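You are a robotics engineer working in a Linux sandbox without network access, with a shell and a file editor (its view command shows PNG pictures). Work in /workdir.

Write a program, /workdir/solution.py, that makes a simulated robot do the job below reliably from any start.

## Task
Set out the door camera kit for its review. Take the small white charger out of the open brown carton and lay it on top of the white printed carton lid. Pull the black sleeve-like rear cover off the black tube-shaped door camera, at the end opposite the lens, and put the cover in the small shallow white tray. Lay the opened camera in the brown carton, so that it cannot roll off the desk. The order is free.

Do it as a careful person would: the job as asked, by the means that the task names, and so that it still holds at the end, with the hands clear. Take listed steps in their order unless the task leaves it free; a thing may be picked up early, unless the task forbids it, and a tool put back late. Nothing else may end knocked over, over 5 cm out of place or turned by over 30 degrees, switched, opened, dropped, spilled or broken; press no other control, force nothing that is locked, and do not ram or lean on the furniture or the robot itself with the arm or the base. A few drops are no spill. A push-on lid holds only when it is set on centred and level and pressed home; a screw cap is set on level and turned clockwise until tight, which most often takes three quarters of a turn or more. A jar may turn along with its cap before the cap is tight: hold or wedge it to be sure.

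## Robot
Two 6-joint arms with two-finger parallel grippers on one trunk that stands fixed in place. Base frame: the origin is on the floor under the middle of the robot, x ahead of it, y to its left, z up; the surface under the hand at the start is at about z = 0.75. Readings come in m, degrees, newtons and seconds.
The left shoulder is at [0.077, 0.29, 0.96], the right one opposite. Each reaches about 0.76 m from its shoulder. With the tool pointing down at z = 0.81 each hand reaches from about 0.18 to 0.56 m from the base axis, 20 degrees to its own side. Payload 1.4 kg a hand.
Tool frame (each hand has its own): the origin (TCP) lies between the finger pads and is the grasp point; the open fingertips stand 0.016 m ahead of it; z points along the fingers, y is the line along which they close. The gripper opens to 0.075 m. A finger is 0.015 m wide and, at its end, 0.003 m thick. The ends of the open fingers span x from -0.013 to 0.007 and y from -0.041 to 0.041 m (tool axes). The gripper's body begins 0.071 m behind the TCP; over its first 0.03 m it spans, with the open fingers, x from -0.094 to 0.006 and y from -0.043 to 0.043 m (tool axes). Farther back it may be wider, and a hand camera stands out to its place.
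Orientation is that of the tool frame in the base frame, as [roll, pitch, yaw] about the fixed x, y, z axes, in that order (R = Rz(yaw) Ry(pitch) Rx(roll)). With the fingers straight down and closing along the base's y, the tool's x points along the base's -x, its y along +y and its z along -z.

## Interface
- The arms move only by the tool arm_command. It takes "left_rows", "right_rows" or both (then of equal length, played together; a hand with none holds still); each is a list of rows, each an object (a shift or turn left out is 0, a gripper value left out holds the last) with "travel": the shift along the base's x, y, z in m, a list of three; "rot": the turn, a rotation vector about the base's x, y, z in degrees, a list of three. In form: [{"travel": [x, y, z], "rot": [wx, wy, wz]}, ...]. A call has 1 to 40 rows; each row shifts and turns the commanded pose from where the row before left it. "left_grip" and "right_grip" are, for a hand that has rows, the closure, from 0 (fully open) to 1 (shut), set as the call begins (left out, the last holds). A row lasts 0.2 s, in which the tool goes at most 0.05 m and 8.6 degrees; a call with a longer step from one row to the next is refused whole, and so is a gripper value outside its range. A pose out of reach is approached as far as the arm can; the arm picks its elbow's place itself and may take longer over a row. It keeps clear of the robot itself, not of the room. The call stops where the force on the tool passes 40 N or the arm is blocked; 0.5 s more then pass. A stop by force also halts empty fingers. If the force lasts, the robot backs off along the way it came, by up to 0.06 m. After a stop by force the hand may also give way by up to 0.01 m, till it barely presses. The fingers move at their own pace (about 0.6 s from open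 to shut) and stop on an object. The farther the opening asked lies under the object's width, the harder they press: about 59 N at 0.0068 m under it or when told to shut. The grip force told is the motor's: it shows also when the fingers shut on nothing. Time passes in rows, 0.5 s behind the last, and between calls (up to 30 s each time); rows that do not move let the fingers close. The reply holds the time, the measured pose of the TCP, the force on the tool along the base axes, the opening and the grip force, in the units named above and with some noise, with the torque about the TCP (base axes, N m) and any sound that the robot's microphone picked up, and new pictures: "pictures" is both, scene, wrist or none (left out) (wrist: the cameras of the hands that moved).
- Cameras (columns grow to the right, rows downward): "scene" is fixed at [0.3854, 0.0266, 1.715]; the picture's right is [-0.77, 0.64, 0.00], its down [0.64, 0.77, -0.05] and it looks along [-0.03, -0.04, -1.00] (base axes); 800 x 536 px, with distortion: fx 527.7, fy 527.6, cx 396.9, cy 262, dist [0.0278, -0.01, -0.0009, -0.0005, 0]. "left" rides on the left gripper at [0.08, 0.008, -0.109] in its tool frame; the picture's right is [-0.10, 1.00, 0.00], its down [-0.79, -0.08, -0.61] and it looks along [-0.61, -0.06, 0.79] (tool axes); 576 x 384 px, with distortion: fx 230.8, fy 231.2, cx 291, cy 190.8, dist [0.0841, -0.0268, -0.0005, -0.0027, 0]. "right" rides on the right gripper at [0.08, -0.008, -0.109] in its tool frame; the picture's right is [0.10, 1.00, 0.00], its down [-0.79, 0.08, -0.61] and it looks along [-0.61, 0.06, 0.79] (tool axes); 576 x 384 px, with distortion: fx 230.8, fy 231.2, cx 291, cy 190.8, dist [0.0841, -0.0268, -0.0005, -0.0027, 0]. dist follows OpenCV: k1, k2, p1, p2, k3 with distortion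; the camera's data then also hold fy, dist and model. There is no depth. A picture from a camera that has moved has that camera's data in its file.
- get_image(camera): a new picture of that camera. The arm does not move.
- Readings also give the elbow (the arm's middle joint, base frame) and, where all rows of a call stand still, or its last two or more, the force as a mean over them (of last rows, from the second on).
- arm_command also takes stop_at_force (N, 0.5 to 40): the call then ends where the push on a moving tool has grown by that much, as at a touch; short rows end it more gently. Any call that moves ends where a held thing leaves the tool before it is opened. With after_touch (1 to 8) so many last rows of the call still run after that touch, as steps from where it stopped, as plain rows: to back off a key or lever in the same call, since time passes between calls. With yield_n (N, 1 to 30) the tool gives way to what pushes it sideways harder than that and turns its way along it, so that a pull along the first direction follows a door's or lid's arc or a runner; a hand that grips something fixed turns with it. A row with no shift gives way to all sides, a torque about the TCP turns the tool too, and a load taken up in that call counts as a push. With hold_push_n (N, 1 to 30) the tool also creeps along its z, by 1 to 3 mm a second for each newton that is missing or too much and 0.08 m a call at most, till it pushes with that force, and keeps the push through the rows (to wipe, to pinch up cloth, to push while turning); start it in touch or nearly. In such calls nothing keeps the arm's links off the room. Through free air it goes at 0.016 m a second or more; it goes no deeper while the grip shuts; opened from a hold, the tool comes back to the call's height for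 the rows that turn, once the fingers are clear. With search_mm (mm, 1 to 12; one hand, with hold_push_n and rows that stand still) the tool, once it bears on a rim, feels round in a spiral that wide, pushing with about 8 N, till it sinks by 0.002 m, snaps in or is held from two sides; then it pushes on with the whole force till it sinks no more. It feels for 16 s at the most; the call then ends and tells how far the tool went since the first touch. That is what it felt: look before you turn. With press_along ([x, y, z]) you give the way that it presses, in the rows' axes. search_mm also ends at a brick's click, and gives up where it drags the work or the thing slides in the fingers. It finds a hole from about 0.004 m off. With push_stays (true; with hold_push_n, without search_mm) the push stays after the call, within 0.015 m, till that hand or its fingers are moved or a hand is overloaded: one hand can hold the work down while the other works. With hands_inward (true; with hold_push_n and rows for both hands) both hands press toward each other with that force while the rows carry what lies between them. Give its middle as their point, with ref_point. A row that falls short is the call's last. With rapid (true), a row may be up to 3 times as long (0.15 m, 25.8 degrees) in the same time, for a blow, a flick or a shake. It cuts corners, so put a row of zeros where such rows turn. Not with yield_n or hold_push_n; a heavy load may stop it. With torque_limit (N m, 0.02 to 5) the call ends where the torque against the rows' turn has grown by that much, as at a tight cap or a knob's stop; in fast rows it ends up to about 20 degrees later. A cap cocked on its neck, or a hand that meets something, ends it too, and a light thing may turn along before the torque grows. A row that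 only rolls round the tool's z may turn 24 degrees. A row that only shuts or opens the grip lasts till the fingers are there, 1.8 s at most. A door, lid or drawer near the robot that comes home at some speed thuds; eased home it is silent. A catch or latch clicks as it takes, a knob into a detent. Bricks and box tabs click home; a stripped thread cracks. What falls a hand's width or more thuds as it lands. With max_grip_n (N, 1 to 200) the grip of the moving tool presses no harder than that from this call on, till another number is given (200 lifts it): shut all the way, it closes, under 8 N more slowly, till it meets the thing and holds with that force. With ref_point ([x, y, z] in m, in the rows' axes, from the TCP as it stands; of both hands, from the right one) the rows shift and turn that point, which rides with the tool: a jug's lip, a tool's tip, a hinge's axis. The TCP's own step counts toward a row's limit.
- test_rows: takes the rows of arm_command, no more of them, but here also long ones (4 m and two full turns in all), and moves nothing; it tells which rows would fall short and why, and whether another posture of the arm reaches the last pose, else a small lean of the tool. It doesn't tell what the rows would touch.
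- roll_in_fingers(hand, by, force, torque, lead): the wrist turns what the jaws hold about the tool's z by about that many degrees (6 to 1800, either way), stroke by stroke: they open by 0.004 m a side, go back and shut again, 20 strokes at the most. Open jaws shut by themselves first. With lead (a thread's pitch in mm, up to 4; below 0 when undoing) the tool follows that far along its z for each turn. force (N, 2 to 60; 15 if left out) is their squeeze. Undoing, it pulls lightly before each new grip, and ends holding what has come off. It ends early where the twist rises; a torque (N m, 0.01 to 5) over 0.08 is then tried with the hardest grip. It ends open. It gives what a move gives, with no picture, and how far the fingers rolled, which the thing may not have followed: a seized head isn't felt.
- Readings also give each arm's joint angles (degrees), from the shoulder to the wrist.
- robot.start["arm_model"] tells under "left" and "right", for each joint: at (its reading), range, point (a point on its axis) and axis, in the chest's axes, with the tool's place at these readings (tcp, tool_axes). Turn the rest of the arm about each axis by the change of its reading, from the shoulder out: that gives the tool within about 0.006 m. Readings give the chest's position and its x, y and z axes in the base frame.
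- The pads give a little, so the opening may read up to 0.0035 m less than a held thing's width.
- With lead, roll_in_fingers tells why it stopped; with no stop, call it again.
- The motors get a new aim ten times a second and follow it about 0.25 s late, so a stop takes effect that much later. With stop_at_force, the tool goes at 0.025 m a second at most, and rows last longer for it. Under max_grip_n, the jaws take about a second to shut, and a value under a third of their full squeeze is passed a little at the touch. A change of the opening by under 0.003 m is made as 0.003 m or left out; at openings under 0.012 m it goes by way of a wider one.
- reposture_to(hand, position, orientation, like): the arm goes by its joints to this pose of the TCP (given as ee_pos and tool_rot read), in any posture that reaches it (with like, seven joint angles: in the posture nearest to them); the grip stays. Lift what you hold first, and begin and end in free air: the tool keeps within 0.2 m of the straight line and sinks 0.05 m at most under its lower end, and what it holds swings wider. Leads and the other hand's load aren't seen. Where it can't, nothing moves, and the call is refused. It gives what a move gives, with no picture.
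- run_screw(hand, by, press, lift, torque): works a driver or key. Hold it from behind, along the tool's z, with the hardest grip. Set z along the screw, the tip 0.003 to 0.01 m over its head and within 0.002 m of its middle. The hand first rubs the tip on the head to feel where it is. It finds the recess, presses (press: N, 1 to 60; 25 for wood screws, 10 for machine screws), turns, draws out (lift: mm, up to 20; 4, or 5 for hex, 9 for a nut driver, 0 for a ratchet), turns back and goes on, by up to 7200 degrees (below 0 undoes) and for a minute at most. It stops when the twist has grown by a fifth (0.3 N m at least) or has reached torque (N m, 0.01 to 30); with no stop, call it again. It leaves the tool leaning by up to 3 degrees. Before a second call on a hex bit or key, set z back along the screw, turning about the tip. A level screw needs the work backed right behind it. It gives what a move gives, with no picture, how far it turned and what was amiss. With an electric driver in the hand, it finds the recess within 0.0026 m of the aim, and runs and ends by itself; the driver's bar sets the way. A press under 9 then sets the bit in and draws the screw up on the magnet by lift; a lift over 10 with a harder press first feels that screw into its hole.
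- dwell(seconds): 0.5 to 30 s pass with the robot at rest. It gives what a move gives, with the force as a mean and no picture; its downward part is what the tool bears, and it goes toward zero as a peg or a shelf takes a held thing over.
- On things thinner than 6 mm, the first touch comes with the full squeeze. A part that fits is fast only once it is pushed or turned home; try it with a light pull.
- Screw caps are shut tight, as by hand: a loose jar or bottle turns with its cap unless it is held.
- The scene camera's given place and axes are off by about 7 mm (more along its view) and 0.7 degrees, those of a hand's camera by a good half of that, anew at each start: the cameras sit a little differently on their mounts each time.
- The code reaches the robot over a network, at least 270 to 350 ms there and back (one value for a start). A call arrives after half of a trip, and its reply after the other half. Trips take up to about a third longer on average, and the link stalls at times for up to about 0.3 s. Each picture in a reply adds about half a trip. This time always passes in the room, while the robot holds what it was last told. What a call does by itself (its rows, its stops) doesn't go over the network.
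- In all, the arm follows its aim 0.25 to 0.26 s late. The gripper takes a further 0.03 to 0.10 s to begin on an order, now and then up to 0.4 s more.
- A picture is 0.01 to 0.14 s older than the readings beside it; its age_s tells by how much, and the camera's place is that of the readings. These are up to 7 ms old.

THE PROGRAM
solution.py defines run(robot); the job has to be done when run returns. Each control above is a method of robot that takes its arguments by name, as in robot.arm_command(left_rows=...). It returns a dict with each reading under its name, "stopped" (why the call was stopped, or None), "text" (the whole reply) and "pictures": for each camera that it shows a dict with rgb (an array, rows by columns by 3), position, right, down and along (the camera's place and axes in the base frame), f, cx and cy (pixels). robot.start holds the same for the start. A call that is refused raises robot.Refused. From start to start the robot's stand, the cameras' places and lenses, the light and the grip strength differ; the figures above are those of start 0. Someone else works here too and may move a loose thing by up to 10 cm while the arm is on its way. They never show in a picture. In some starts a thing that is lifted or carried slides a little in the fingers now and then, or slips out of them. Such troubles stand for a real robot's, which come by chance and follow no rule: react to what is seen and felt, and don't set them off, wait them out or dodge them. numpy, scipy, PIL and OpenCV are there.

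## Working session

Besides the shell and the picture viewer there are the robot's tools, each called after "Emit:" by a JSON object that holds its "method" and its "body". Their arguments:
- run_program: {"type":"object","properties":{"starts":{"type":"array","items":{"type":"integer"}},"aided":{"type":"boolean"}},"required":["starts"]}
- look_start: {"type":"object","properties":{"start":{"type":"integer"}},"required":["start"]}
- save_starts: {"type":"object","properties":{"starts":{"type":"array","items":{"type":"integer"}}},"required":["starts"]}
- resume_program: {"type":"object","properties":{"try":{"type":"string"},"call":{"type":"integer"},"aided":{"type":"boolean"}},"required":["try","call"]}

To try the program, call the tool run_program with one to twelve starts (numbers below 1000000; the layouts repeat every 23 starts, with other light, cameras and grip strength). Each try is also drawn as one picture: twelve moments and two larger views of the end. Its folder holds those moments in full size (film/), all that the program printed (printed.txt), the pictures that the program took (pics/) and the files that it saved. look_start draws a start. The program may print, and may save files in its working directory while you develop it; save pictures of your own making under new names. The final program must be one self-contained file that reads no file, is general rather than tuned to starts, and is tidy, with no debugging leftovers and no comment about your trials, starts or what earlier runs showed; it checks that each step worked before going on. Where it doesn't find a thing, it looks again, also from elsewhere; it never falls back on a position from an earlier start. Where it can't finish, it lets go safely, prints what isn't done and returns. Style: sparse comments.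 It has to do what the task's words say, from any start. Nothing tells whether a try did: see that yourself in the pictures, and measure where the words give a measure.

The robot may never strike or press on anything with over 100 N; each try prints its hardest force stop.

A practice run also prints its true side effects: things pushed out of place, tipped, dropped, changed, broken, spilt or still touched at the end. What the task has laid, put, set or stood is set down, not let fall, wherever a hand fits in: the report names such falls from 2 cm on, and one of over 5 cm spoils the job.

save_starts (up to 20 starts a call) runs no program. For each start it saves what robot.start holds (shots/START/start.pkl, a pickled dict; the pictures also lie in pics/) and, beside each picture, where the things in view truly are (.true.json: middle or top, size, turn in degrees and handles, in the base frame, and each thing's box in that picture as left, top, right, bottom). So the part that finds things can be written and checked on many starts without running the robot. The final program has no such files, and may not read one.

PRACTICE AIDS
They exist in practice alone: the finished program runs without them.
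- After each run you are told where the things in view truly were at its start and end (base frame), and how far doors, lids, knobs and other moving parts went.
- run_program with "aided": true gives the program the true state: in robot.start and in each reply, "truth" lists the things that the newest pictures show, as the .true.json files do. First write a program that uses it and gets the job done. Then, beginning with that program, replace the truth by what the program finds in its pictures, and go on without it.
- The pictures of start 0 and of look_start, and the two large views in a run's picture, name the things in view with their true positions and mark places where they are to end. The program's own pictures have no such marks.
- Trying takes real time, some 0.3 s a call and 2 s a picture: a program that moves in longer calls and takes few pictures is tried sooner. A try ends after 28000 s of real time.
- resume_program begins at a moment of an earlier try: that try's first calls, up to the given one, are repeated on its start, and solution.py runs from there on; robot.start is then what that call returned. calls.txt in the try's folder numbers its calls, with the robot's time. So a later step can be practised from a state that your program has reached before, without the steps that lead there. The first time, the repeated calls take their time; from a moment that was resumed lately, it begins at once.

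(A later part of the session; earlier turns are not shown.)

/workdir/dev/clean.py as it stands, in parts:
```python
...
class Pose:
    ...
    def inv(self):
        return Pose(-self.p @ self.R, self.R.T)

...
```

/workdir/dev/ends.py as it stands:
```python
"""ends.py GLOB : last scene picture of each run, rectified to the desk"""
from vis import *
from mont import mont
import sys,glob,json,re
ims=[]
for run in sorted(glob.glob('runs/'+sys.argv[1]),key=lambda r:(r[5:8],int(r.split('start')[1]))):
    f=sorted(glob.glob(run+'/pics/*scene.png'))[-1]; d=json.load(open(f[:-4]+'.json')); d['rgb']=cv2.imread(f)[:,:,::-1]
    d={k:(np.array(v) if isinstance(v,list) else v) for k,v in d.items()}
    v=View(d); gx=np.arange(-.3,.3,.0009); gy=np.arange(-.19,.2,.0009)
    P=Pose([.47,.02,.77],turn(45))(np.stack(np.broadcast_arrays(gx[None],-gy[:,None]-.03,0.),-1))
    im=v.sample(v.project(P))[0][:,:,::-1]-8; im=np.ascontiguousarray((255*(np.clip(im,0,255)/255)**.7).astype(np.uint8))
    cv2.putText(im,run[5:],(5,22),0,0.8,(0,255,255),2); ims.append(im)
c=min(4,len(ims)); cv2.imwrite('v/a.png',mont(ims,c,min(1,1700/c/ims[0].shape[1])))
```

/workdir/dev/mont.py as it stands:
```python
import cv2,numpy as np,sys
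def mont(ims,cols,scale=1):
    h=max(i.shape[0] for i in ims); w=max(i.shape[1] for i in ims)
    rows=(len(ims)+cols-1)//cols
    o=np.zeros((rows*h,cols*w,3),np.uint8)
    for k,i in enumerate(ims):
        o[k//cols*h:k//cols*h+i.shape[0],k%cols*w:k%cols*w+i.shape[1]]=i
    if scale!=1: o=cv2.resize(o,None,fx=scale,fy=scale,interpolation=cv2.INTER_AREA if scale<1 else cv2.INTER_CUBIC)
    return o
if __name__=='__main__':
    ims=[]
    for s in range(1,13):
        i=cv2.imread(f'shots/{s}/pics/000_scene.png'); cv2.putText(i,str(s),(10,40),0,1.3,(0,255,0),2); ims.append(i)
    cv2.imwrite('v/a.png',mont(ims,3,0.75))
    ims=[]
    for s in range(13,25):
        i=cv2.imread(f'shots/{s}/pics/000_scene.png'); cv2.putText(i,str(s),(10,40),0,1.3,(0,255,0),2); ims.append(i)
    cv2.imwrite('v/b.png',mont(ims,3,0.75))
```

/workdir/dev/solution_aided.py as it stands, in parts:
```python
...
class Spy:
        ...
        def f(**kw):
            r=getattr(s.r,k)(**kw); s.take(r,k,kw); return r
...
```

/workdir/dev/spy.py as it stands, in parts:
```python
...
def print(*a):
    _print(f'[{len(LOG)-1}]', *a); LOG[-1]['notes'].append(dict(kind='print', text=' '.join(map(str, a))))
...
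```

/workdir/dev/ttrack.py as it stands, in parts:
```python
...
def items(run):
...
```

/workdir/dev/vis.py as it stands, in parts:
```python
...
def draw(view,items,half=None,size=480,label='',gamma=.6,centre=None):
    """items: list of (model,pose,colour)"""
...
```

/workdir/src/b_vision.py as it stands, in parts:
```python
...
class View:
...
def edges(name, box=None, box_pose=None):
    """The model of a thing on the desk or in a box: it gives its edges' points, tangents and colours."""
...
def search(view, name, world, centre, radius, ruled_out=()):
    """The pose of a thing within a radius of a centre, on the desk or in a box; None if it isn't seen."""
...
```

View /workdir/v/a.png

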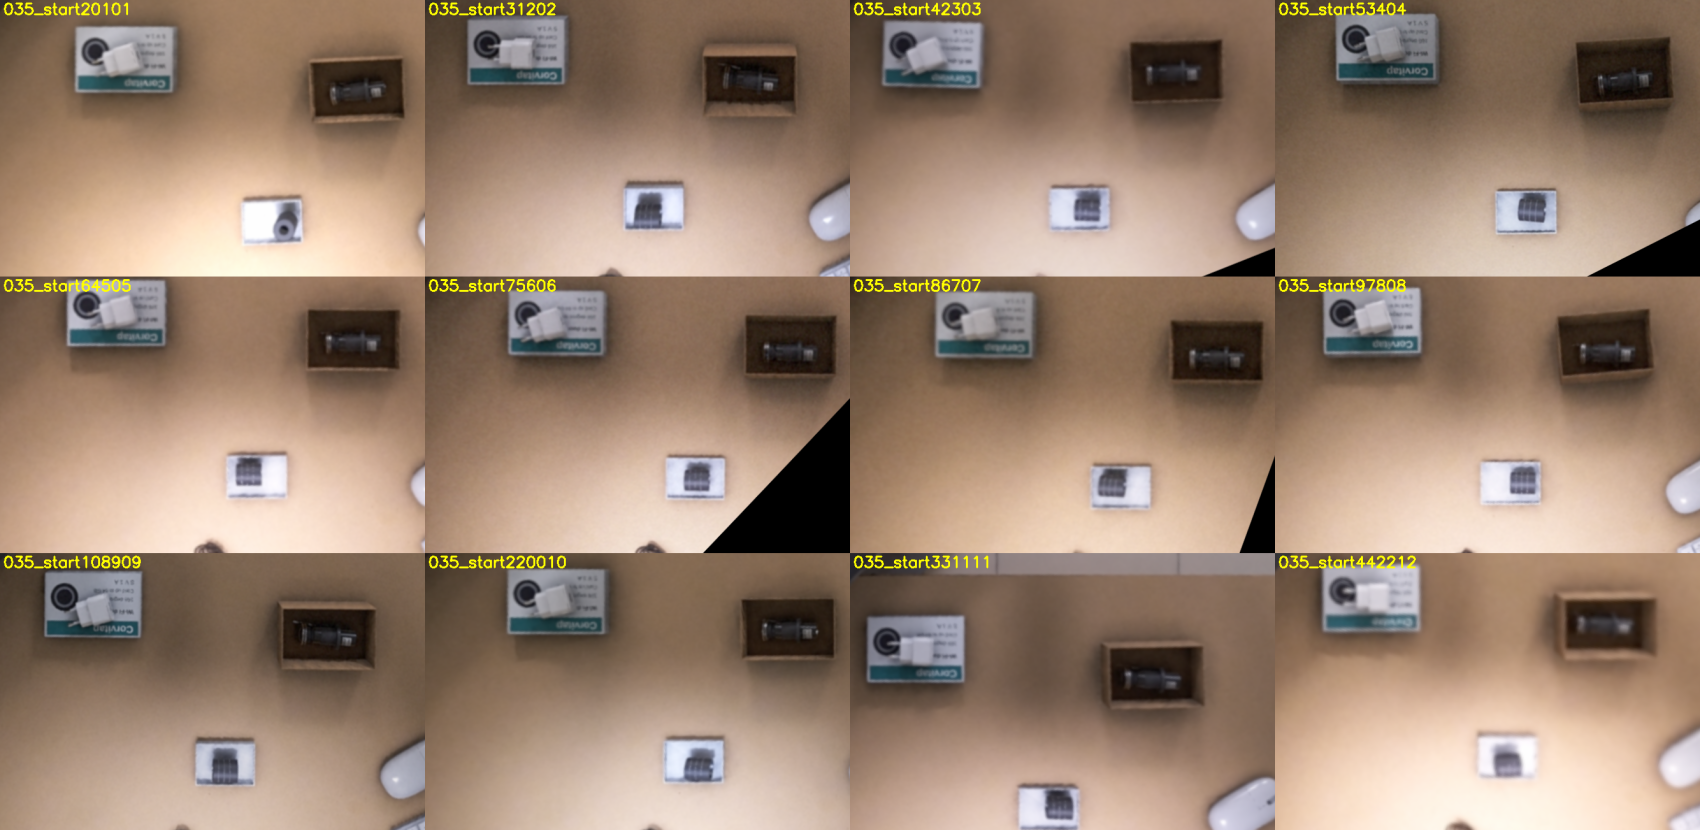

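Emit:
{"method": "run_program", "body": {"starts": [552000,575003,690000,805003,613417,724518,835619,946720,157821,268922,379023,480124]}}

```text
start 552000: the program ran to its end; ended at 192 s after 75 calls; force stops 0; side effects: none; picture: runs/036_start552000/film.png
truly, at the start (base frame, m): usb charger middle [0.539, 0.111, 0.779], turned -135.0 degrees; carton lid middle [0.29, -0.106, 0.761], turned -135.0 degrees; door camera middle [0.467, -0.018, 0.767], turned 131.0 degrees; camera carton middle [0.551, 0.1, 0.775], turned -135.0 degrees; fisheye lens middle [0.437, -0.047, 0.765], turned -19.0 degrees; focus ring middle [0.444, -0.04, 0.765], turned to 60.0 degrees (shut 0.0, open 120.0); camera antenna middle [0.441, -0.026, 0.757], turned to 0.9 degrees (shut 0.0, open 90.0); rear cover middle [0.485, -0.001, 0.769], turned 131.0 degrees; parts tray middle [0.587, -0.134, 0.755], turned -135.0 degrees; power bank middle [0.294, -0.514, 0.761], turned -65.0 degrees; usb cable middle [0.651, -0.251, 0.755]; twist tie middle [0.659, -0.251, 0.756]
truly, at the end (base frame, m): usb charger middle [0.287, -0.117, 0.783], turned 149.0 degrees; carton lid middle [0.29, -0.106, 0.761], turned -135.0 degrees; door camera middle [0.559, 0.103, 0.769], turned 130.0 degrees; camera carton middle [0.548, 0.103, 0.775], turned -134.0 degrees; power bank button middle [0.277, -0.537, 0.773], slid to -0.0 (shut 0.0, open 0.002); power bank middle [0.294, -0.514, 0.761], turned -65.0 degrees; mains switch middle [0.301, -0.731, 0.795], turned to -11.0 degrees (shut -11.0, open 11.0); pen middle [0.142, -0.764, 0.755], turned -115.0 degrees; caution sign middle [0.569, -0.56, 0.81], turned 179.0 degrees; stubby screwdriver middle [0.191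, -0.856, 0.766], turned -25.0 degrees
truly, parts that move: focus ring turns from 0 (shut) to 120 (open) degrees: 60 at the start, 59.4 to 60 on the way, 59.4 at the end; camera antenna turns from 0 (shut) to 90 (open) degrees: 0.9 at the start, 0.2 to 1.3 on the way, 0.9 at the end; back leaf turns from 0 (shut) to 28 (open) degrees: 28 at the start, 28 to 28 on the way, 28 at the end; left mouse button turns from 0 (shut) to 2 (open) degrees: -0 at the start, -0 to -0 on the way, -0 at the end; scroll wheel turns from 0 (shut) to 360 (open) degrees: -0 at the start, -0 to -0 on the way, -0 at the end; right mouse button turns from 0 (shut) to 2 (open) degrees: -0 at the start, -0 to -0 on the way, -0 at the end; down arrow key slides from 0 (shut) to 2 (open) mm: -0 at the start, -0 to -0 on the way, -0 at the end; left arrow key slides from 0 (shut) to 2 (open) mm: -0 at the start, -0 to -0 on the way, -0 at the end

start 575003: the program ran to its end; ended at 194 s after 79 calls; force stops 0; side effects: none; picture: runs/036_start575003/film.png
truly, at the start (base frame, m): usb charger middle [0.539, 0.111, 0.779], turned -135.0 degrees; carton lid middle [0.29, -0.106, 0.761], turned -135.0 degrees; door camera middle [0.467, -0.018, 0.767], turned 131.0 degrees; camera carton middle [0.551, 0.1, 0.775], turned -135.0 degrees; fisheye lens middle [0.437, -0.047, 0.765], turned -19.0 degrees; focus ring middle [0.444, -0.04, 0.765], turned to 60.0 degrees (shut 0.0, open 120.0); camera antenna middle [0.441, -0.026, 0.757], turned to 0.9 degrees (shut 0.0, open 90.0); rear cover middle [0.485, -0.001, 0.769], turned 131.0 degrees; parts tray middle [0.587, -0.134, 0.755], turned -135.0 degrees; usb cable middle [0.651, -0.251, 0.755]; power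 bank middle [0.294, -0.514, 0.761], turned -65.0 degrees
truly, at the end (base frame, m): usb charger middle [0.289, -0.115, 0.783], turned 151.0 degrees; carton lid middle [0.29, -0.106, 0.761], turned -135.0 degrees; door camera middle [0.567, 0.104, 0.769], turned 135.0 degrees; camera carton middle [0.55, 0.099, 0.775], turned -131.0 degrees; power bank button middle [0.277, -0.537, 0.773], slid to -0.0 (shut 0.0, open 0.002); power bank middle [0.294, -0.514, 0.761], turned -65.0 degrees; mains switch middle [0.301, -0.731, 0.795], turned to -11.0 degrees (shut -11.0, open 11.0); pen middle [0.142, -0.764, 0.755], turned -115.0 degrees; stubby screwdriver middle [0.191, -0.856, 0.766], turned -25.0 degrees
truly, parts that move: focus ring turns from 0 (shut) to 120 (open) degrees: 60 at the start, 58.1 to 60 on the way, 58.1 at the end; camera antenna turns from 0 (shut) to 90 (open) degrees: 0.9 at the start, 0.2 to 1.3 on the way, 0.9 at the end; back leaf turns from 0 (shut) to 28 (open) degrees: 28 at the start, 28 to 28 on the way, 28 at the end; left mouse button turns from 0 (shut) to 2 (open) degrees: -0 at the start, -0 to -0 on the way, -0 at the end; right mouse button turns from 0 (shut) to 2 (open) degrees: -0 at the start, -0 to -0 on the way, -0 at the end; down arrow key slides from 0 (shut) to 2 (open) mm: -0 at the start, -0 to -0 on the way, -0 at the end; left arrow key slides from 0 (shut) to 2 (open) mm: -0 at the start, -0 to -0 on the way, -0 at the end; right control key slides from 0 (shut) to 2 (open) mm: -0 at the start, -0 to -0 on the way, -0 at the end

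start 690000: the program ran to its end; ended at 194 s after 78 calls; force stops 0; side effects: none; picture: runs/036_start690000/film.png
truly, at the start (base frame, m): usb charger middle [0.539, 0.111, 0.779], turned -135.0 degrees; carton lid middle [0.29, -0.106, 0.761], turned -135.0 degrees; door camera middle [0.467, -0.018, 0.767], turned 131.0 degrees; camera carton middle [0.551, 0.1, 0.775], turned -135.0 degrees; fisheye lens middle [0.437, -0.047, 0.765], turned -19.0 degrees; focus ring middle [0.444, -0.04, 0.765], turned to 60.0 degrees (shut 0.0, open 120.0); camera antenna middle [0.441, -0.026, 0.757], turned to 0.9 degrees (shut 0.0, open 90.0); rear cover middle [0.485, -0.001, 0.769], turned 131.0 degrees; parts tray middle [0.587, -0.134, 0.755], turned -135.0 degrees
truly, at the end (base frame, m): usb charger middle [0.29, -0.115, 0.783], turned 151.0 degrees; carton lid middle [0.29, -0.108, 0.761], turned -135.0 degrees; door camera middle [0.566, 0.097, 0.769], turned 132.0 degrees; camera carton middle [0.547, 0.103, 0.775], turned -134.0 degrees; power bank button middle [0.277, -0.537, 0.773], slid to -0.0 (shut 0.0, open 0.002); power bank middle [0.294, -0.514, 0.761], turned -65.0 degrees; mains switch middle [0.301, -0.731, 0.795], turned to -11.0 degrees (shut -11.0, open 11.0); pen middle [0.142, -0.764, 0.755], turned -115.0 degrees; caution sign middle [0.569, -0.56, 0.81], turned 179.0 degrees; stubby screwdriver middle [0.191, -0.856, 0.766], turned -25.0 degrees
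truly, parts that move: focus ring turns from 0 (shut) to 120 (open) degrees: 60 at the start, 59.8 to 60 on the way, 59.8 at the end; camera antenna turns from 0 (shut) to 90 (open) degrees: 0.9 at the start, 0.2 to 1.3 on the way, 0.9 at the end; power bank button slides from 0 (shut) to 2 (open) mm: -0 at the start, -0 to -0 on the way, -0 at the end; back leaf turns from 0 (shut) to 28 (open) degrees: 28 at the start, 28 to 28 on the way, 28 at the end; left mouse button turns from 0 (shut) to 2 (open) degrees: -0 at the start, -0 to -0 on the way, -0 at the end; right mouse button turns from 0 (shut) to 2 (open) degrees: -0 at the start, -0 to -0 on the way, -0 at the end; right control key slides from 0 (shut) to 2 (open) mm: -0 at the start, -0 to -0 on the way, -0 at the end; down arrow key slides from 0 (shut) to 2 (open) mm: -0 at the start, -0 to -0 on the way, -0 at the end

start 805003: the program ran to its end; ended at 201 s after 80 calls; force stops 0; side effects: none; picture: runs/036_start805003/film.png
truly, at the start (base frame, m): usb charger middle [0.539, 0.111, 0.779], turned -135.0 degrees; carton lid middle [0.29, -0.106, 0.761], turned -135.0 degrees; door camera middle [0.467, -0.018, 0.767], turned 131.0 degrees; camera carton middle [0.551, 0.1, 0.775], turned -135.0 degrees; fisheye lens middle [0.437, -0.047, 0.765], turned -19.0 degrees; focus ring middle [0.444, -0.04, 0.765], turned to 60.0 degrees (shut 0.0, open 120.0); camera antenna middle [0.441, -0.026, 0.757], turned to 0.9 degrees (shut 0.0, open 90.0); rear cover middle [0.485, -0.001, 0.769], turned 131.0 degrees; parts tray middle [0.587, -0.134, 0.755], turned -135.0 degrees; usb cable middle [0.651, -0.251, 0.755]; power bank middle [0.294, -0.514, 0.761], turned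 -65.0 degrees
truly, at the end (base frame, m): usb charger middle [0.288, -0.12, 0.783], turned 153.0 degrees; carton lid middle [0.291, -0.108, 0.761], turned -135.0 degrees; door camera middle [0.561, 0.098, 0.769], turned 132.0 degrees; camera carton middle [0.551, 0.098, 0.775], turned -133.0 degrees; power bank button middle [0.277, -0.537, 0.773], slid to -0.0 (shut 0.0, open 0.002); power bank middle [0.294, -0.514, 0.761], turned -65.0 degrees; mains switch middle [0.301, -0.731, 0.795], turned to -11.0 degrees (shut -11.0, open 11.0); caution sign middle [0.569, -0.56, 0.81], turned 179.0 degrees; pen middle [0.142, -0.764, 0.755], turned -115.0 degrees; back leaf middle [0.568, -0.59, 0.81], turned to 28.0 degrees (shut 0.0, open 28.0); stubby screwdriver middle [0.191, -0.856, 0.766], turned -25.0 degrees
truly, parts that move: focus ring turns from 0 (shut) to 120 (open) degrees: 60 at the start, 59.8 to 60 on the way, 59.8 at the end; camera antenna turns from 0 (shut) to 90 (open) degrees: 0.9 at the start, 0.2 to 1.5 on the way, 0.9 at the end; mains switch turns from -11 (shut) to 11 (open) degrees: -11 at the start, -11 to -11 on the way, -11 at the end; back leaf turns from 0 (shut) to 28 (open) degrees: 28 at the start, 28 to 28 on the way, 28 at the end; power bank button slides from 0 (shut) to 2 (open) mm: -0 at the start, -0 to -0 on the way, -0 at the end; left mouse button turns from 0 (shut) to 2 (open) degrees: -0 at the start, -0 to -0 on the way, -0 at the end; right mouse button turns from 0 (shut) to 2 (open) degrees: -0 at the start, -0 to -0 on the way, -0 at the end; down arrow key slides from 0 (shut) to 2 (open) mm: -0 at the start, -0 to -0 on the way, -0 at the end

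start 613417: the program ran to its end; ended at 190 s after 81 calls; force stops 0; side effects: none; picture: runs/036_start613417/film.png
truly, at the start (base frame, m): usb charger middle [0.575, 0.217, 0.779], turned -135.0 degrees; carton lid middle [0.325, 0.0, 0.761], turned -135.0 degrees; door camera middle [0.503, 0.088, 0.767], turned 131.0 degrees; camera carton middle [0.586, 0.206, 0.775], turned -135.0 degrees; camera antenna middle [0.477, 0.08, 0.757], turned to 0.9 degrees (shut 0.0, open 90.0); fisheye lens middle [0.472, 0.059, 0.765], turned -19.0 degrees; rear cover middle [0.521, 0.105, 0.769], turned 131.0 degrees; power bank middle [0.329, -0.408, 0.761], turned -65.0 degrees; power bank button middle [0.312, -0.431, 0.773], slid to -0.0 (shut 0.0, open 0.002); parts tray middle [0.622, -0.028, 0.755], turned -135.0 degrees
truly, at the end (base frame, m): usb charger middle [0.322, 0.005, 0.783], turned 142.0 degrees; carton lid middle [0.324, 0.001, 0.761], turned -135.0 degrees; door camera middle [0.607, 0.209, 0.769], turned 135.0 degrees; camera carton middle [0.586, 0.206, 0.775], turned -135.0 degrees; power bank button middle [0.312, -0.431, 0.773], slid to -0.0 (shut 0.0, open 0.002); mains switch middle [0.336, -0.625, 0.795], turned to -11.0 degrees (shut -11.0, open 11.0); power bank middle [0.329, -0.408, 0.761], turned -65.0 degrees; pen middle [0.177, -0.658, 0.755], turned -115.0 degrees; stubby screwdriver middle [0.226, -0.75, 0.766], turned -25.0 degrees; usb stick middle [0.318, -0.813, 0.754], turned -105.0 degrees; back leaf middle [0.604, -0.484, 0.81], turned to 28.0 degrees (shut 0.0, open 28.0); caution sign middle [0.604, -0.454, 0.81], turned 179.0 degrees
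truly, parts that move: camera antenna turns from 0 (shut) to 90 (open) degrees: 0.9 at the start, 0.6 to 0.9 on the way, 0.9 at the end; power bank button slides from 0 (shut) to 2 (open) mm: -0 at the start, -0 to -0 on the way, -0 at the end; mains switch turns from -11 (shut) to 11 (open) degrees: -11 at the start, -11 to -11 on the way, -11 at the end; back leaf turns from 0 (shut) to 28 (open) degrees: 28 at the start, 28 to 28 on the way, 28 at the end; left mouse button turns from 0 (shut) to 2 (open) degrees: -0 at the start, -0 to -0 on the way, -0 at the end; right arrow key slides from 0 (shut) to 2 (open) mm: -0 at the start, -0 to -0 on the way, -0 at the end; focus ring turns from 0 (shut) to 120 (open) degrees: 60 at the start, 59.3 to 60 on the way, 59.3 at the end; scroll wheel turns from 0 (shut) to 360 (open) degrees: -0 at the start, -0 to -0 on the way, -0 at the end
Looking again: the opened camera is not seen where it was laid.

start 724518: the program ran to its end; ended at 230 s after 92 calls; force stops 0; side effects: none; picture: runs/036_start724518/film.png
truly, at the start (base frame, m): usb charger middle [0.539, 0.182, 0.779], turned -135.0 degrees; carton lid middle [0.29, -0.035, 0.761], turned -135.0 degrees; door camera middle [0.467, 0.052, 0.767], turned 131.0 degrees; camera carton middle [0.551, 0.171, 0.775], turned -135.0 degrees; fisheye lens middle [0.437, 0.023, 0.765], turned -19.0 degrees; focus ring middle [0.444, 0.03, 0.765], turned to 60.0 degrees (shut 0.0, open 120.0); camera antenna middle [0.441, 0.045, 0.757], turned to 0.9 degrees (shut 0.0, open 90.0); rear cover middle [0.485, 0.069, 0.769], turned 131.0 degrees; parts tray middle [0.587, -0.064, 0.755], turned -135.0 degrees; power bank middle [0.294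, -0.443, 0.761], turned -65.0 degrees; power bank button middle [0.277, -0.466, 0.773], slid to -0.0 (shut 0.0, open 0.002)
truly, at the end (base frame, m): usb charger middle [0.29, -0.038, 0.783], turned 151.0 degrees; carton lid middle [0.288, -0.036, 0.761], turned -135.0 degrees; door camera middle [0.556, 0.183, 0.769], turned 139.0 degrees; camera carton middle [0.547, 0.173, 0.775], turned -136.0 degrees; power bank button middle [0.277, -0.466, 0.773], slid to -0.0 (shut 0.0, open 0.002); power bank middle [0.294, -0.443, 0.761], turned -65.0 degrees; mains switch middle [0.301, -0.66, 0.795], turned to -11.0 degrees (shut -11.0, open 11.0); pen middle [0.142, -0.693, 0.755], turned -115.0 degrees; stubby screwdriver middle [0.191, -0.785, 0.766], turned -25.0 degrees; caution sign middle [0.569, -0.489, 0.81], turned 179.0 degrees; back leaf middle [0.568, -0.519, 0.81], turned to 28.0 degrees (shut 0.0, open 28.0); usb stick middle [0.283, -0.848, 0.754], turned -105.0 degrees
truly, parts that move: focus ring turns from 0 (shut) to 120 (open) degrees: 60 at the start, 59.3 to 60 on the way, 59.3 at the end; camera antenna turns from 0 (shut) to 90 (open) degrees: 0.9 at the start, 0.2 to 2.3 on the way, 1.7 at the end; power bank button slides from 0 (shut) to 2 (open) mm: -0 at the start, -0 to -0 on the way, -0 at the end; mains switch turns from -11 (shut) to 11 (open) degrees: -11 at the start, -11 to -11 on the way, -11 at the end; back leaf turns from 0 (shut) to 28 (open) degrees: 28 at the start, 28 to 28 on the way, 28 at the end; left mouse button turns from 0 (shut) to 2 (open) degrees: -0 at the start, -0 to -0 on the way, -0 at the end; scroll wheel turns from 0 (shut) to 360 (open) degrees: -0 at the start, -0 to -0 on the way, -0 at the end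; right mouse button turns from 0 (shut) to 2 (open) degrees: -0 at the start, -0 to -0 on the way, -0 at the end
Looking again: the camera slipped out.

start 835619: the program ran to its end; ended at 252 s after 106 calls; force stops 0; side effects: none; picture: runs/036_start835619/film.png
truly, at the start (base frame, m): usb charger middle [0.539, 0.182, 0.779], turned -135.0 degrees; carton lid middle [0.29, -0.035, 0.761], turned -135.0 degrees; door camera middle [0.467, 0.052, 0.767], turned 131.0 degrees; camera carton middle [0.551, 0.171, 0.775], turned -135.0 degrees; fisheye lens middle [0.437, 0.023, 0.765], turned -19.0 degrees; focus ring middle [0.444, 0.03, 0.765], turned to 60.0 degrees (shut 0.0, open 120.0); camera antenna middle [0.441, 0.045, 0.757], turned to 0.9 degrees (shut 0.0, open 90.0); rear cover middle [0.485, 0.069, 0.769], turned 131.0 degrees; parts tray middle [0.587, -0.064, 0.755], turned -135.0 degrees; power bank middle [0.294, -0.443, 0.761], turned -65.0 degrees; power bank button middle [0.277, -0.467, 0.773], slid to -0.0 (shut 0.0, open 0.002)
truly, at the end (base frame, m): usb charger middle [0.286, -0.046, 0.783], turned 150.0 degrees; carton lid middle [0.291, -0.038, 0.761], turned -135.0 degrees; door camera middle [0.567, 0.169, 0.769], turned 134.0 degrees; camera carton middle [0.548, 0.173, 0.775], turned -135.0 degrees; power bank button middle [0.277, -0.467, 0.773], slid to -0.0 (shut 0.0, open 0.002); power bank middle [0.294, -0.443, 0.761], turned -65.0 degrees; mains switch middle [0.301, -0.66, 0.795], turned to -11.0 degrees (shut -11.0, open 11.0); pen middle [0.141, -0.693, 0.755], turned -115.0 degrees; stubby screwdriver middle [0.191, -0.785, 0.766], turned -25.0 degrees; caution sign middle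 [0.569, -0.489, 0.81], turned 179.0 degrees; back leaf middle [0.568, -0.519, 0.81], turned to 28.0 degrees (shut 0.0, open 28.0); usb stick middle [0.283, -0.849, 0.754], turned -105.0 degrees
truly, parts that move: focus ring turns from 0 (shut) to 120 (open) degrees: 60 at the start, 59.8 to 60 on the way, 59.8 at the end; camera antenna turns from 0 (shut) to 90 (open) degrees: 0.9 at the start, 0.3 to 1 on the way, 0.9 at the end; power bank button slides from 0 (shut) to 2 (open) mm: -0 at the start, -0 to -0 on the way, -0 at the end; mains switch turns from -11 (shut) to 11 (open) degrees: -11 at the start, -11 to -11 on the way, -11 at the end; back leaf turns from 0 (shut) to 28 (open) degrees: 28 at the start, 28 to 28 on the way, 28 at the end; left mouse button turns from 0 (shut) to 2 (open) degrees: -0 at the start, -0 to -0 on the way, -0 at the end; right mouse button turns from 0 (shut) to 2 (open) degrees: -0 at the start, -0 to -0 on the way, -0 at the end; left arrow key slides from 0 (shut) to 2 (open) mm: -0 at the start, -0 to -0 on the way, -0 at the end
Looking again: the camera slipped out.
Looking again: the fingers shut to 27 mm, which is not the camera.

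start 946720: the program ran to its end; ended at 193 s after 77 calls; force stops 0; side effects: none; picture: runs/036_start946720/film.png
truly, at the start (base frame, m): usb charger middle [0.575, 0.217, 0.779], turned -135.0 degrees; carton lid middle [0.325, 0.0, 0.761], turned -135.0 degrees; door camera middle [0.503, 0.088, 0.767], turned 131.0 degrees; camera carton middle [0.586, 0.206, 0.775], turned -135.0 degrees; camera antenna middle [0.477, 0.08, 0.757], turned to 0.9 degrees (shut 0.0, open 90.0); focus ring middle [0.479, 0.066, 0.765], turned to 60.0 degrees (shut 0.0, open 120.0); fisheye lens middle [0.472, 0.059, 0.765], turned -19.0 degrees; rear cover middle [0.52, 0.105, 0.769], turned 131.0 degrees; power bank middle [0.329, -0.408, 0.761], turned -65.0 degrees; power bank button middle [0.312, -0.431, 0.773], slid to -0.0 (shut 0.0, open 0.002); parts tray middle [0.622, -0.028, 0.755], turned -135.0 degrees
truly, at the end (base frame, m): usb charger middle [0.311, -0.023, 0.783], turned 154.0 degrees; carton lid middle [0.325, -0.008, 0.761], turned -135.0 degrees; door camera middle [0.6, 0.214, 0.769], turned 132.0 degrees; camera carton middle [0.585, 0.207, 0.775], turned -135.0 degrees; power bank button middle [0.312, -0.431, 0.773], slid to -0.0 (shut 0.0, open 0.002); mains switch middle [0.337, -0.625, 0.795], turned to -11.0 degrees (shut -11.0, open 11.0); power bank middle [0.329, -0.408, 0.761], turned -65.0 degrees; pen middle [0.177, -0.658, 0.755], turned -115.0 degrees; stubby screwdriver middle [0.226, -0.749, 0.766], turned -25.0 degrees; usb stick middle [0.318, -0.813, 0.754], turned -105.0 degrees; back leaf middle [0.604, -0.484, 0.81], turned to 28.0 degrees (shut 0.0, open 28.0); caution sign middle [0.604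, -0.454, 0.81], turned 179.0 degrees
truly, parts that move: camera antenna turns from 0 (shut) to 90 (open) degrees: 0.9 at the start, 0.2 to 0.9 on the way, 0.9 at the end; focus ring turns from 0 (shut) to 120 (open) degrees: 60 at the start, 58.1 to 60 on the way, 58.1 at the end; power bank button slides from 0 (shut) to 2 (open) mm: -0 at the start, -0 to -0 on the way, -0 at the end; back leaf turns from 0 (shut) to 28 (open) degrees: 28 at the start, 28 to 28 on the way, 28 at the end; left mouse button turns from 0 (shut) to 2 (open) degrees: -0 at the start, -0 to -0 on the way, -0 at the end; scroll wheel turns from 0 (shut) to 360 (open) degrees: -0 at the start, -0 to -0 on the way, -0 at the end; right mouse button turns from 0 (shut) to 2 (open) degrees: -0 at the start, -0 to -0 on the way, -0 at the end; down arrow key slides from 0 (shut) to 2 (open) mm: -0 at the start, -0 to -0 on the way, -0 at the end

start 157821: the program ran to its end; ended at 188 s after 78 calls; force stops 0; side effects: none; picture: runs/036_start157821/film.png
truly, at the start (base frame, m): usb charger middle [0.539, 0.182, 0.779], turned -135.0 degrees; carton lid middle [0.29, -0.035, 0.761], turned -135.0 degrees; door camera middle [0.467, 0.052, 0.767], turned 131.0 degrees; camera carton middle [0.551, 0.171, 0.775], turned -135.0 degrees; fisheye lens middle [0.437, 0.023, 0.765], turned -19.0 degrees; focus ring middle [0.444, 0.03, 0.765], turned to 60.0 degrees (shut 0.0, open 120.0); rear cover middle [0.485, 0.069, 0.769], turned 131.0 degrees; camera antenna middle [0.441, 0.045, 0.757], turned to 0.9 degrees (shut 0.0, open 90.0); parts tray middle [0.587, -0.064, 0.755], turned -135.0 degrees; power bank middle [0.294, -0.443, 0.761], turned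 -65.0 degrees; power bank button middle [0.277, -0.466, 0.773], slid to -0.0 (shut 0.0, open 0.002); usb cable middle [0.651, -0.18, 0.755]; big usb plug middle [0.686, -0.167, 0.754], turned -64.0 degrees
truly, at the end (base frame, m): usb charger middle [0.291, -0.036, 0.783], turned 153.0 degrees; carton lid middle [0.287, -0.037, 0.761], turned -135.0 degrees; door camera middle [0.568, 0.179, 0.769], turned 134.0 degrees; camera carton middle [0.55, 0.172, 0.775], turned -135.0 degrees; power bank button middle [0.277, -0.466, 0.773], slid to -0.0 (shut 0.0, open 0.002); power bank middle [0.294, -0.443, 0.761], turned -65.0 degrees; mains switch middle [0.301, -0.66, 0.795], turned to -11.0 degrees (shut -11.0, open 11.0); pen middle [0.142, -0.693, 0.755], turned -115.0 degrees; stubby screwdriver middle [0.191, -0.785, 0.766], turned -25.0 degrees; caution sign middle [0.569, -0.489, 0.81], turned 179.0 degrees; back leaf middle [0.568, -0.519, 0.81], turned to 28.0 degrees (shut 0.0, open 28.0); usb stick middle [0.283, -0.848, 0.754], turned -105.0 degrees
truly, parts that move: focus ring turns from 0 (shut) to 120 (open) degrees: 60 at the start, 59.6 to 60 on the way, 59.6 at the end; camera antenna turns from 0 (shut) to 90 (open) degrees: 0.9 at the start, 0.7 to 0.9 on the way, 0.9 at the end; power bank button slides from 0 (shut) to 2 (open) mm: -0 at the start, -0 to -0 on the way, -0 at the end; mains switch turns from -11 (shut) to 11 (open) degrees: -11 at the start, -11 to -11 on the way, -11 at the end; back leaf turns from 0 (shut) to 28 (open) degrees: 28 at the start, 28 to 28 on the way, 28 at the end; left mouse button turns from 0 (shut) to 2 (open) degrees: -0 at the start, -0 to -0 on the way, -0 at the end; scroll wheel turns from 0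 (shut) to 360 (open) degrees: -0 at the start, -0 to -0 on the way, -0 at the end; right mouse button turns from 0 (shut) to 2 (open) degrees: -0 at the start, -0 to -0 on the way, -0 at the end
Looking again: the opened camera is not seen where it was laid.

start 268922: the program ran to its end; ended at 191 s after 78 calls; force stops 0; side effects: none; picture: runs/036_start268922/film.png
truly, at the start (base frame, m): usb charger middle [0.539, 0.182, 0.779], turned -135.0 degrees; carton lid middle [0.29, -0.035, 0.761], turned -135.0 degrees; door camera middle [0.467, 0.052, 0.767], turned 131.0 degrees; camera carton middle [0.551, 0.171, 0.775], turned -135.0 degrees; fisheye lens middle [0.437, 0.023, 0.765], turned -19.0 degrees; focus ring middle [0.444, 0.03, 0.765], turned to 60.0 degrees (shut 0.0, open 120.0); camera antenna middle [0.441, 0.045, 0.757], turned to 0.9 degrees (shut 0.0, open 90.0); rear cover middle [0.485, 0.069, 0.769], turned 131.0 degrees; parts tray middle [0.587, -0.064, 0.755], turned -135.0 degrees; power bank middle [0.294, -0.443, 0.761], turned -65.0 degrees; usb cable middle [0.651, -0.18, 0.755]; twist tie middle [0.659, -0.181, 0.756]; big usb plug middle [0.686, -0.167, 0.754], turned -64.0 degrees
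truly, at the end (base frame, m): usb charger middle [0.282, -0.055, 0.783], turned 150.0 degrees; carton lid middle [0.29, -0.036, 0.761], turned -135.0 degrees; door camera middle [0.558, 0.176, 0.769], turned 138.0 degrees; camera carton middle [0.55, 0.172, 0.775], turned -135.0 degrees; power bank button middle [0.277, -0.466, 0.773], slid to -0.0 (shut 0.0, open 0.002); power bank middle [0.294, -0.443, 0.761], turned -65.0 degrees; mains switch middle [0.301, -0.66, 0.795], turned to -11.0 degrees (shut -11.0, open 11.0); pen middle [0.142, -0.693, 0.755], turned -115.0 degrees; stubby screwdriver middle [0.191, -0.785, 0.766], turned -25.0 degrees; caution sign middle [0.569, -0.489, 0.81], turned 179.0 degrees; back leaf middle [0.568, -0.519, 0.81], turned to 28.0 degrees (shut 0.0, open 28.0); usb stick middle [0.283, -0.848, 0.754], turned -105.0 degrees
truly, parts that move: focus ring turns from 0 (shut) to 120 (open) degrees: 60 at the start, 60 to 60.1 on the way, 60 at the end; camera antenna turns from 0 (shut) to 90 (open) degrees: 0.9 at the start, 0.3 to 1.2 on the way, 0.9 at the end; back leaf turns from 0 (shut) to 28 (open) degrees: 28 at the start, 28 to 28 on the way, 28 at the end; left mouse button turns from 0 (shut) to 2 (open) degrees: -0 at the start, -0 to -0 on the way, -0 at the end; scroll wheel turns from 0 (shut) to 360 (open) degrees: -0 at the start, -0 to -0 on the way, -0 at the end; right mouse button turns from 0 (shut) to 2 (open) degrees: -0 at the start, -0 to -0 on the way, -0 at the end; down arrow key slides from 0 (shut) to 2 (open) mm: -0 at the start, -0 to -0 on the way, -0 at the end; left arrow key slides from 0 (shut) to 2 (open) mm: -0 at the start, -0 to -0 on the way, -0 at the end

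start 379023: the program ran to its end; ended at 227 s after 93 calls; force stops 0; side effects: none; picture: runs/036_start379023/film.png
truly, at the start (base frame, m): usb charger middle [0.539, 0.182, 0.779], turned -135.0 degrees; carton lid middle [0.29, -0.035, 0.761], turned -135.0 degrees; door camera middle [0.467, 0.052, 0.767], turned 131.0 degrees; camera carton middle [0.551, 0.171, 0.775], turned -135.0 degrees; fisheye lens middle [0.437, 0.023, 0.765], turned -19.0 degrees; rear cover middle [0.485, 0.069, 0.769], turned 131.0 degrees; focus ring middle [0.444, 0.03, 0.765], turned to 60.0 degrees (shut 0.0, open 120.0); camera antenna middle [0.441, 0.045, 0.757], turned to 0.9 degrees (shut 0.0, open 90.0); parts tray middle [0.587, -0.064, 0.755], turned -135.0 degrees; power bank middle [0.294, -0.443, 0.761], turned -65.0 degrees; power bank button middle [0.277, -0.467, 0.773], slid to -0.0 (shut 0.0, open 0.002)
truly, at the end (base frame, m): usb charger middle [0.282, -0.048, 0.783], turned 149.0 degrees; carton lid middle [0.29, -0.036, 0.761], turned -135.0 degrees; door camera middle [0.555, 0.178, 0.769], turned 133.0 degrees; camera carton middle [0.55, 0.171, 0.775], turned -135.0 degrees; power bank button middle [0.277, -0.467, 0.773], slid to -0.0 (shut 0.0, open 0.002); power bank middle [0.294, -0.443, 0.761], turned -65.0 degrees; mains switch middle [0.301, -0.66, 0.795], turned to -11.0 degrees (shut -11.0, open 11.0); pen middle [0.141, -0.693, 0.755], turned -115.0 degrees; stubby screwdriver middle [0.191, -0.785, 0.766], turned -25.0 degrees; caution sign middle [0.569, -0.489, 0.81], turned 179.0 degrees; back leaf middle [0.568, -0.519, 0.81], turned to 28.0 degrees (shut 0.0, open 28.0); usb stick middle [0.283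, -0.849, 0.754], turned -105.0 degrees
truly, parts that move: focus ring turns from 0 (shut) to 120 (open) degrees: 60 at the start, 58 to 60 on the way, 58 at the end; camera antenna turns from 0 (shut) to 90 (open) degrees: 0.9 at the start, 0.2 to 1.1 on the way, 0.9 at the end; power bank button slides from 0 (shut) to 2 (open) mm: -0 at the start, -0 to -0 on the way, -0 at the end; mains switch turns from -11 (shut) to 11 (open) degrees: -11 at the start, -11 to -11 on the way, -11 at the end; back leaf turns from 0 (shut) to 28 (open) degrees: 28 at the start, 28 to 28 on the way, 28 at the end; left mouse button turns from 0 (shut) to 2 (open) degrees: -0 at the start, -0 to -0 on the way, -0 at the end; right mouse button turns from 0 (shut) to 2 (open) degrees: -0 at the start, -0 to -0 on the way, -0 at the end; right arrow key slides from 0 (shut) to 2 (open) mm: -0 at the start, -0 to -0 on the way, -0 at the end
Looking again: the camera slipped out.

start 480124: the program ran to its end; ended at 198 s after 82 calls; force stops 0; side effects: none; picture: runs/036_start480124/film.png
truly, at the start (base frame, m): usb charger middle [0.575, 0.217, 0.779], turned -135.0 degrees; carton lid middle [0.325, 0.0, 0.761], turned -135.0 degrees; door camera middle [0.503, 0.088, 0.767], turned 131.0 degrees; camera carton middle [0.586, 0.206, 0.775], turned -135.0 degrees; camera antenna middle [0.477, 0.08, 0.757], turned to 0.9 degrees (shut 0.0, open 90.0); focus ring middle [0.479, 0.066, 0.765], turned to 60.0 degrees (shut 0.0, open 120.0); fisheye lens middle [0.472, 0.059, 0.765], turned -19.0 degrees; rear cover middle [0.52, 0.105, 0.769], turned 131.0 degrees; power bank middle [0.329, -0.408, 0.761], turned -65.0 degrees; parts tray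 middle [0.622, -0.028, 0.755], turned -135.0 degrees; power bank button middle [0.312, -0.431, 0.773], slid to -0.0 (shut 0.0, open 0.002)
truly, at the end (base frame, m): usb charger middle [0.322, -0.009, 0.783], turned 151.0 degrees; carton lid middle [0.325, -0.001, 0.761], turned -135.0 degrees; door camera middle [0.599, 0.21, 0.769], turned 135.0 degrees; camera carton middle [0.586, 0.206, 0.775], turned -135.0 degrees; power bank button middle [0.312, -0.431, 0.773], slid to -0.0 (shut 0.0, open 0.002); mains switch middle [0.337, -0.625, 0.795], turned to -11.0 degrees (shut -11.0, open 11.0); power bank middle [0.329, -0.408, 0.761], turned -65.0 degrees; pen middle [0.177, -0.658, 0.755], turned -115.0 degrees; stubby screwdriver middle [0.226, -0.749, 0.766], turned -25.0 degrees; usb stick middle [0.318, -0.813, 0.754], turned -105.0 degrees; back leaf middle [0.604, -0.484, 0.81], turned to 28.0 degrees (shut 0.0, open 28.0); caution sign middle [0.604, -0.454, 0.81], turned 179.0 degrees
truly, parts that move: camera antenna turns from 0 (shut) to 90 (open) degrees: 0.9 at the start, 0.5 to 0.9 on the way, 0.9 at the end; focus ring turns from 0 (shut) to 120 (open) degrees: 60 at the start, 59 to 60 on the way, 59 at the end; power bank button slides from 0 (shut) to 2 (open) mm: -0 at the start, -0 to -0 on the way, -0 at the end; mains switch turns from -11 (shut) to 11 (open) degrees: -11 at the start, -11 to -11 on the way, -11 at the end; back leaf turns from 0 (shut) to 28 (open) degrees: 28 at the start, 28 to 28 on the way, 28 at the end; left mouse button turns from 0 (shut) to 2 (open) degrees: -0 at the start, -0 to -0 on the way, -0 at the end; scroll wheel turns from 0 (shut) to 360 (open) degrees: -0 at the start, -0 to -0 on the way, -0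 at the end; right mouse button turns from 0 (shut) to 2 (open) degrees: -0 at the start, -0 to -0 on the way, -0 at the end
```

```bash
cd /workdir; export OMP_NUM_THREADS=1; python3 dev/ends.py '036_*'; cmp solution.py runs/036_start552000/solution.py && cmp solution.py dev/clean.py && echo same
```

```text
same
```

View /workdir/v/a.png

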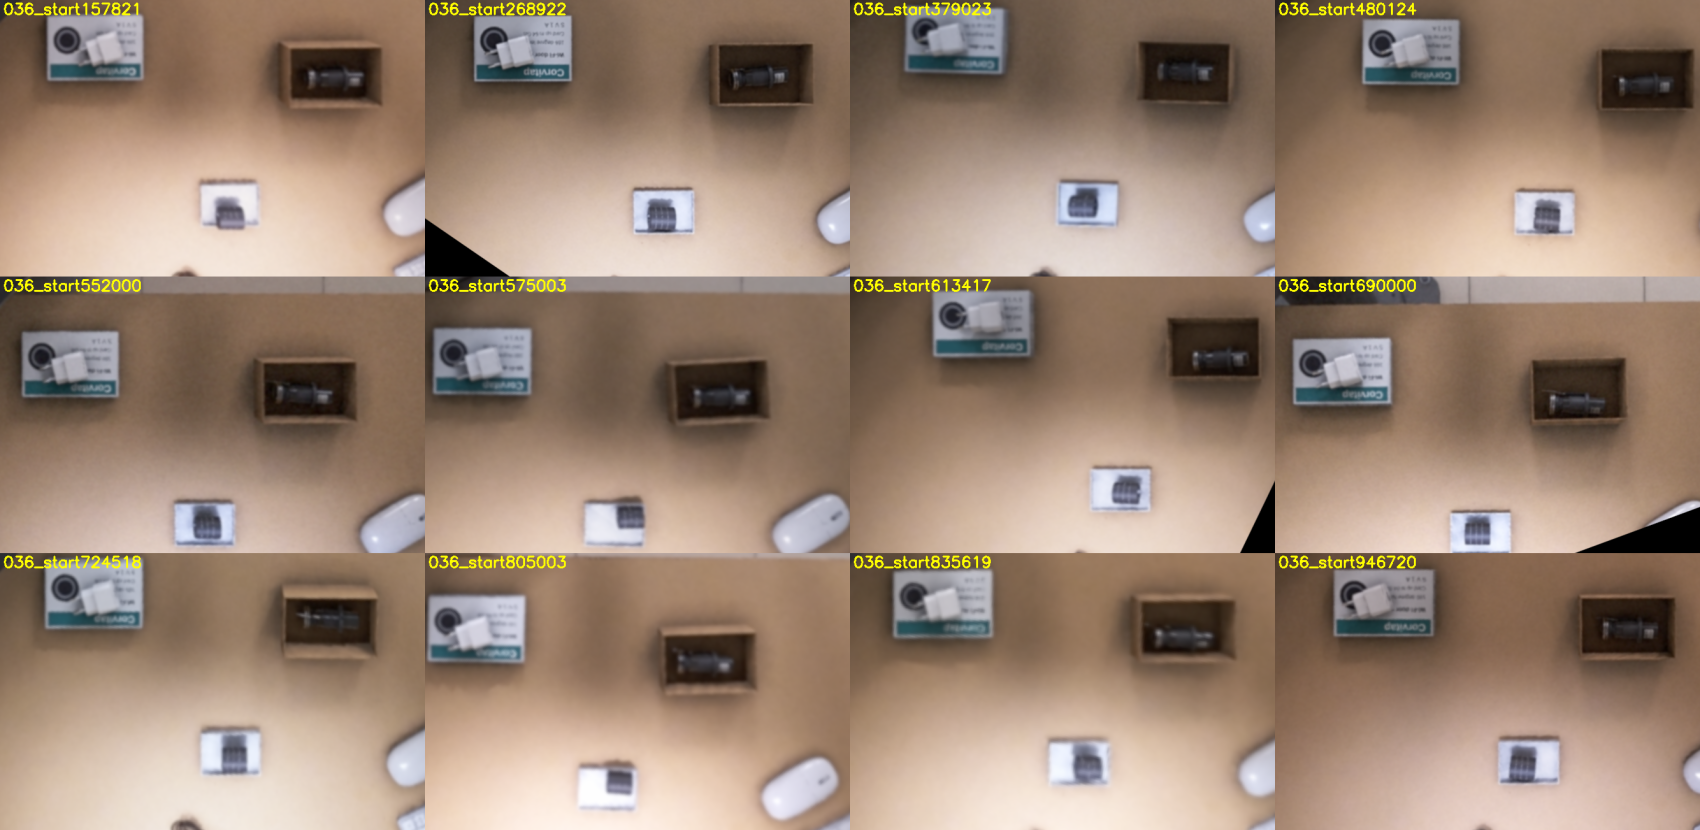

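```bash
cd /workdir; export OMP_NUM_THREADS=1; cat > /tmp/q.py <<'EOF'
import sys; sys.path.insert(0,'dev')
from vis import *
from mont import mont
import glob,json
np.set_printoptions(precision=1,suppress=True)
def load(f):
    d=json.load(open(f[:-4]+'.json')); d['rgb']=cv2.imread(f)[:,:,::-1]
    return View({k:(np.array(v) if isinstance(v,list) else v) for k,v in d.items()})
ims=[]
for s in ('036_start157821','036_start575003','036_start805003','035_start20101'):
    fs=sorted(glob.glob(f'runs/{s}/pics/*scene.png')); v=load(fs[-1])
    tray=search(v,'tray',{},np.array([.6,-.08,.75]),.15); w={'tray':tray}
    c=search(v,'cover',w,tray.p,.04)
    print(s,tray.p*1000,tray.heading,c and tray.inv(c.p)*1000)
    ims.append(draw(v,[(edges('tray'),tray,(0,255,0))],size=380,half=36,label=s))
    v=load(sorted(glob.glob(f'runs/{s}/pics/*right.png'))[-1])
    ims.append(draw(v,[(lambda p,e,k:(p.p[None],),tray,(0,255,0))],size=380,half=80,label='hand'))
cv2.imwrite('v/a.png',mont(ims,4))
EOF
python3 /tmp/q.py
```

```text
036_start157821 [584.1 -55.2 750. ] 45.94239571575739 [ -2.8 -14.9  17. ]
036_start575003 [ 584.2 -137.9  750. ] 46.75042231775924 [21.5 10.9 17. ]
036_start805003 [ 565.7 -134.5  750. ] 45.7538476089075 [16.3 25.6 17. ]
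035_start20101 [640.2 -33.9 750.2] 46.287666439639054 [22.4  8.7 17. ]
```

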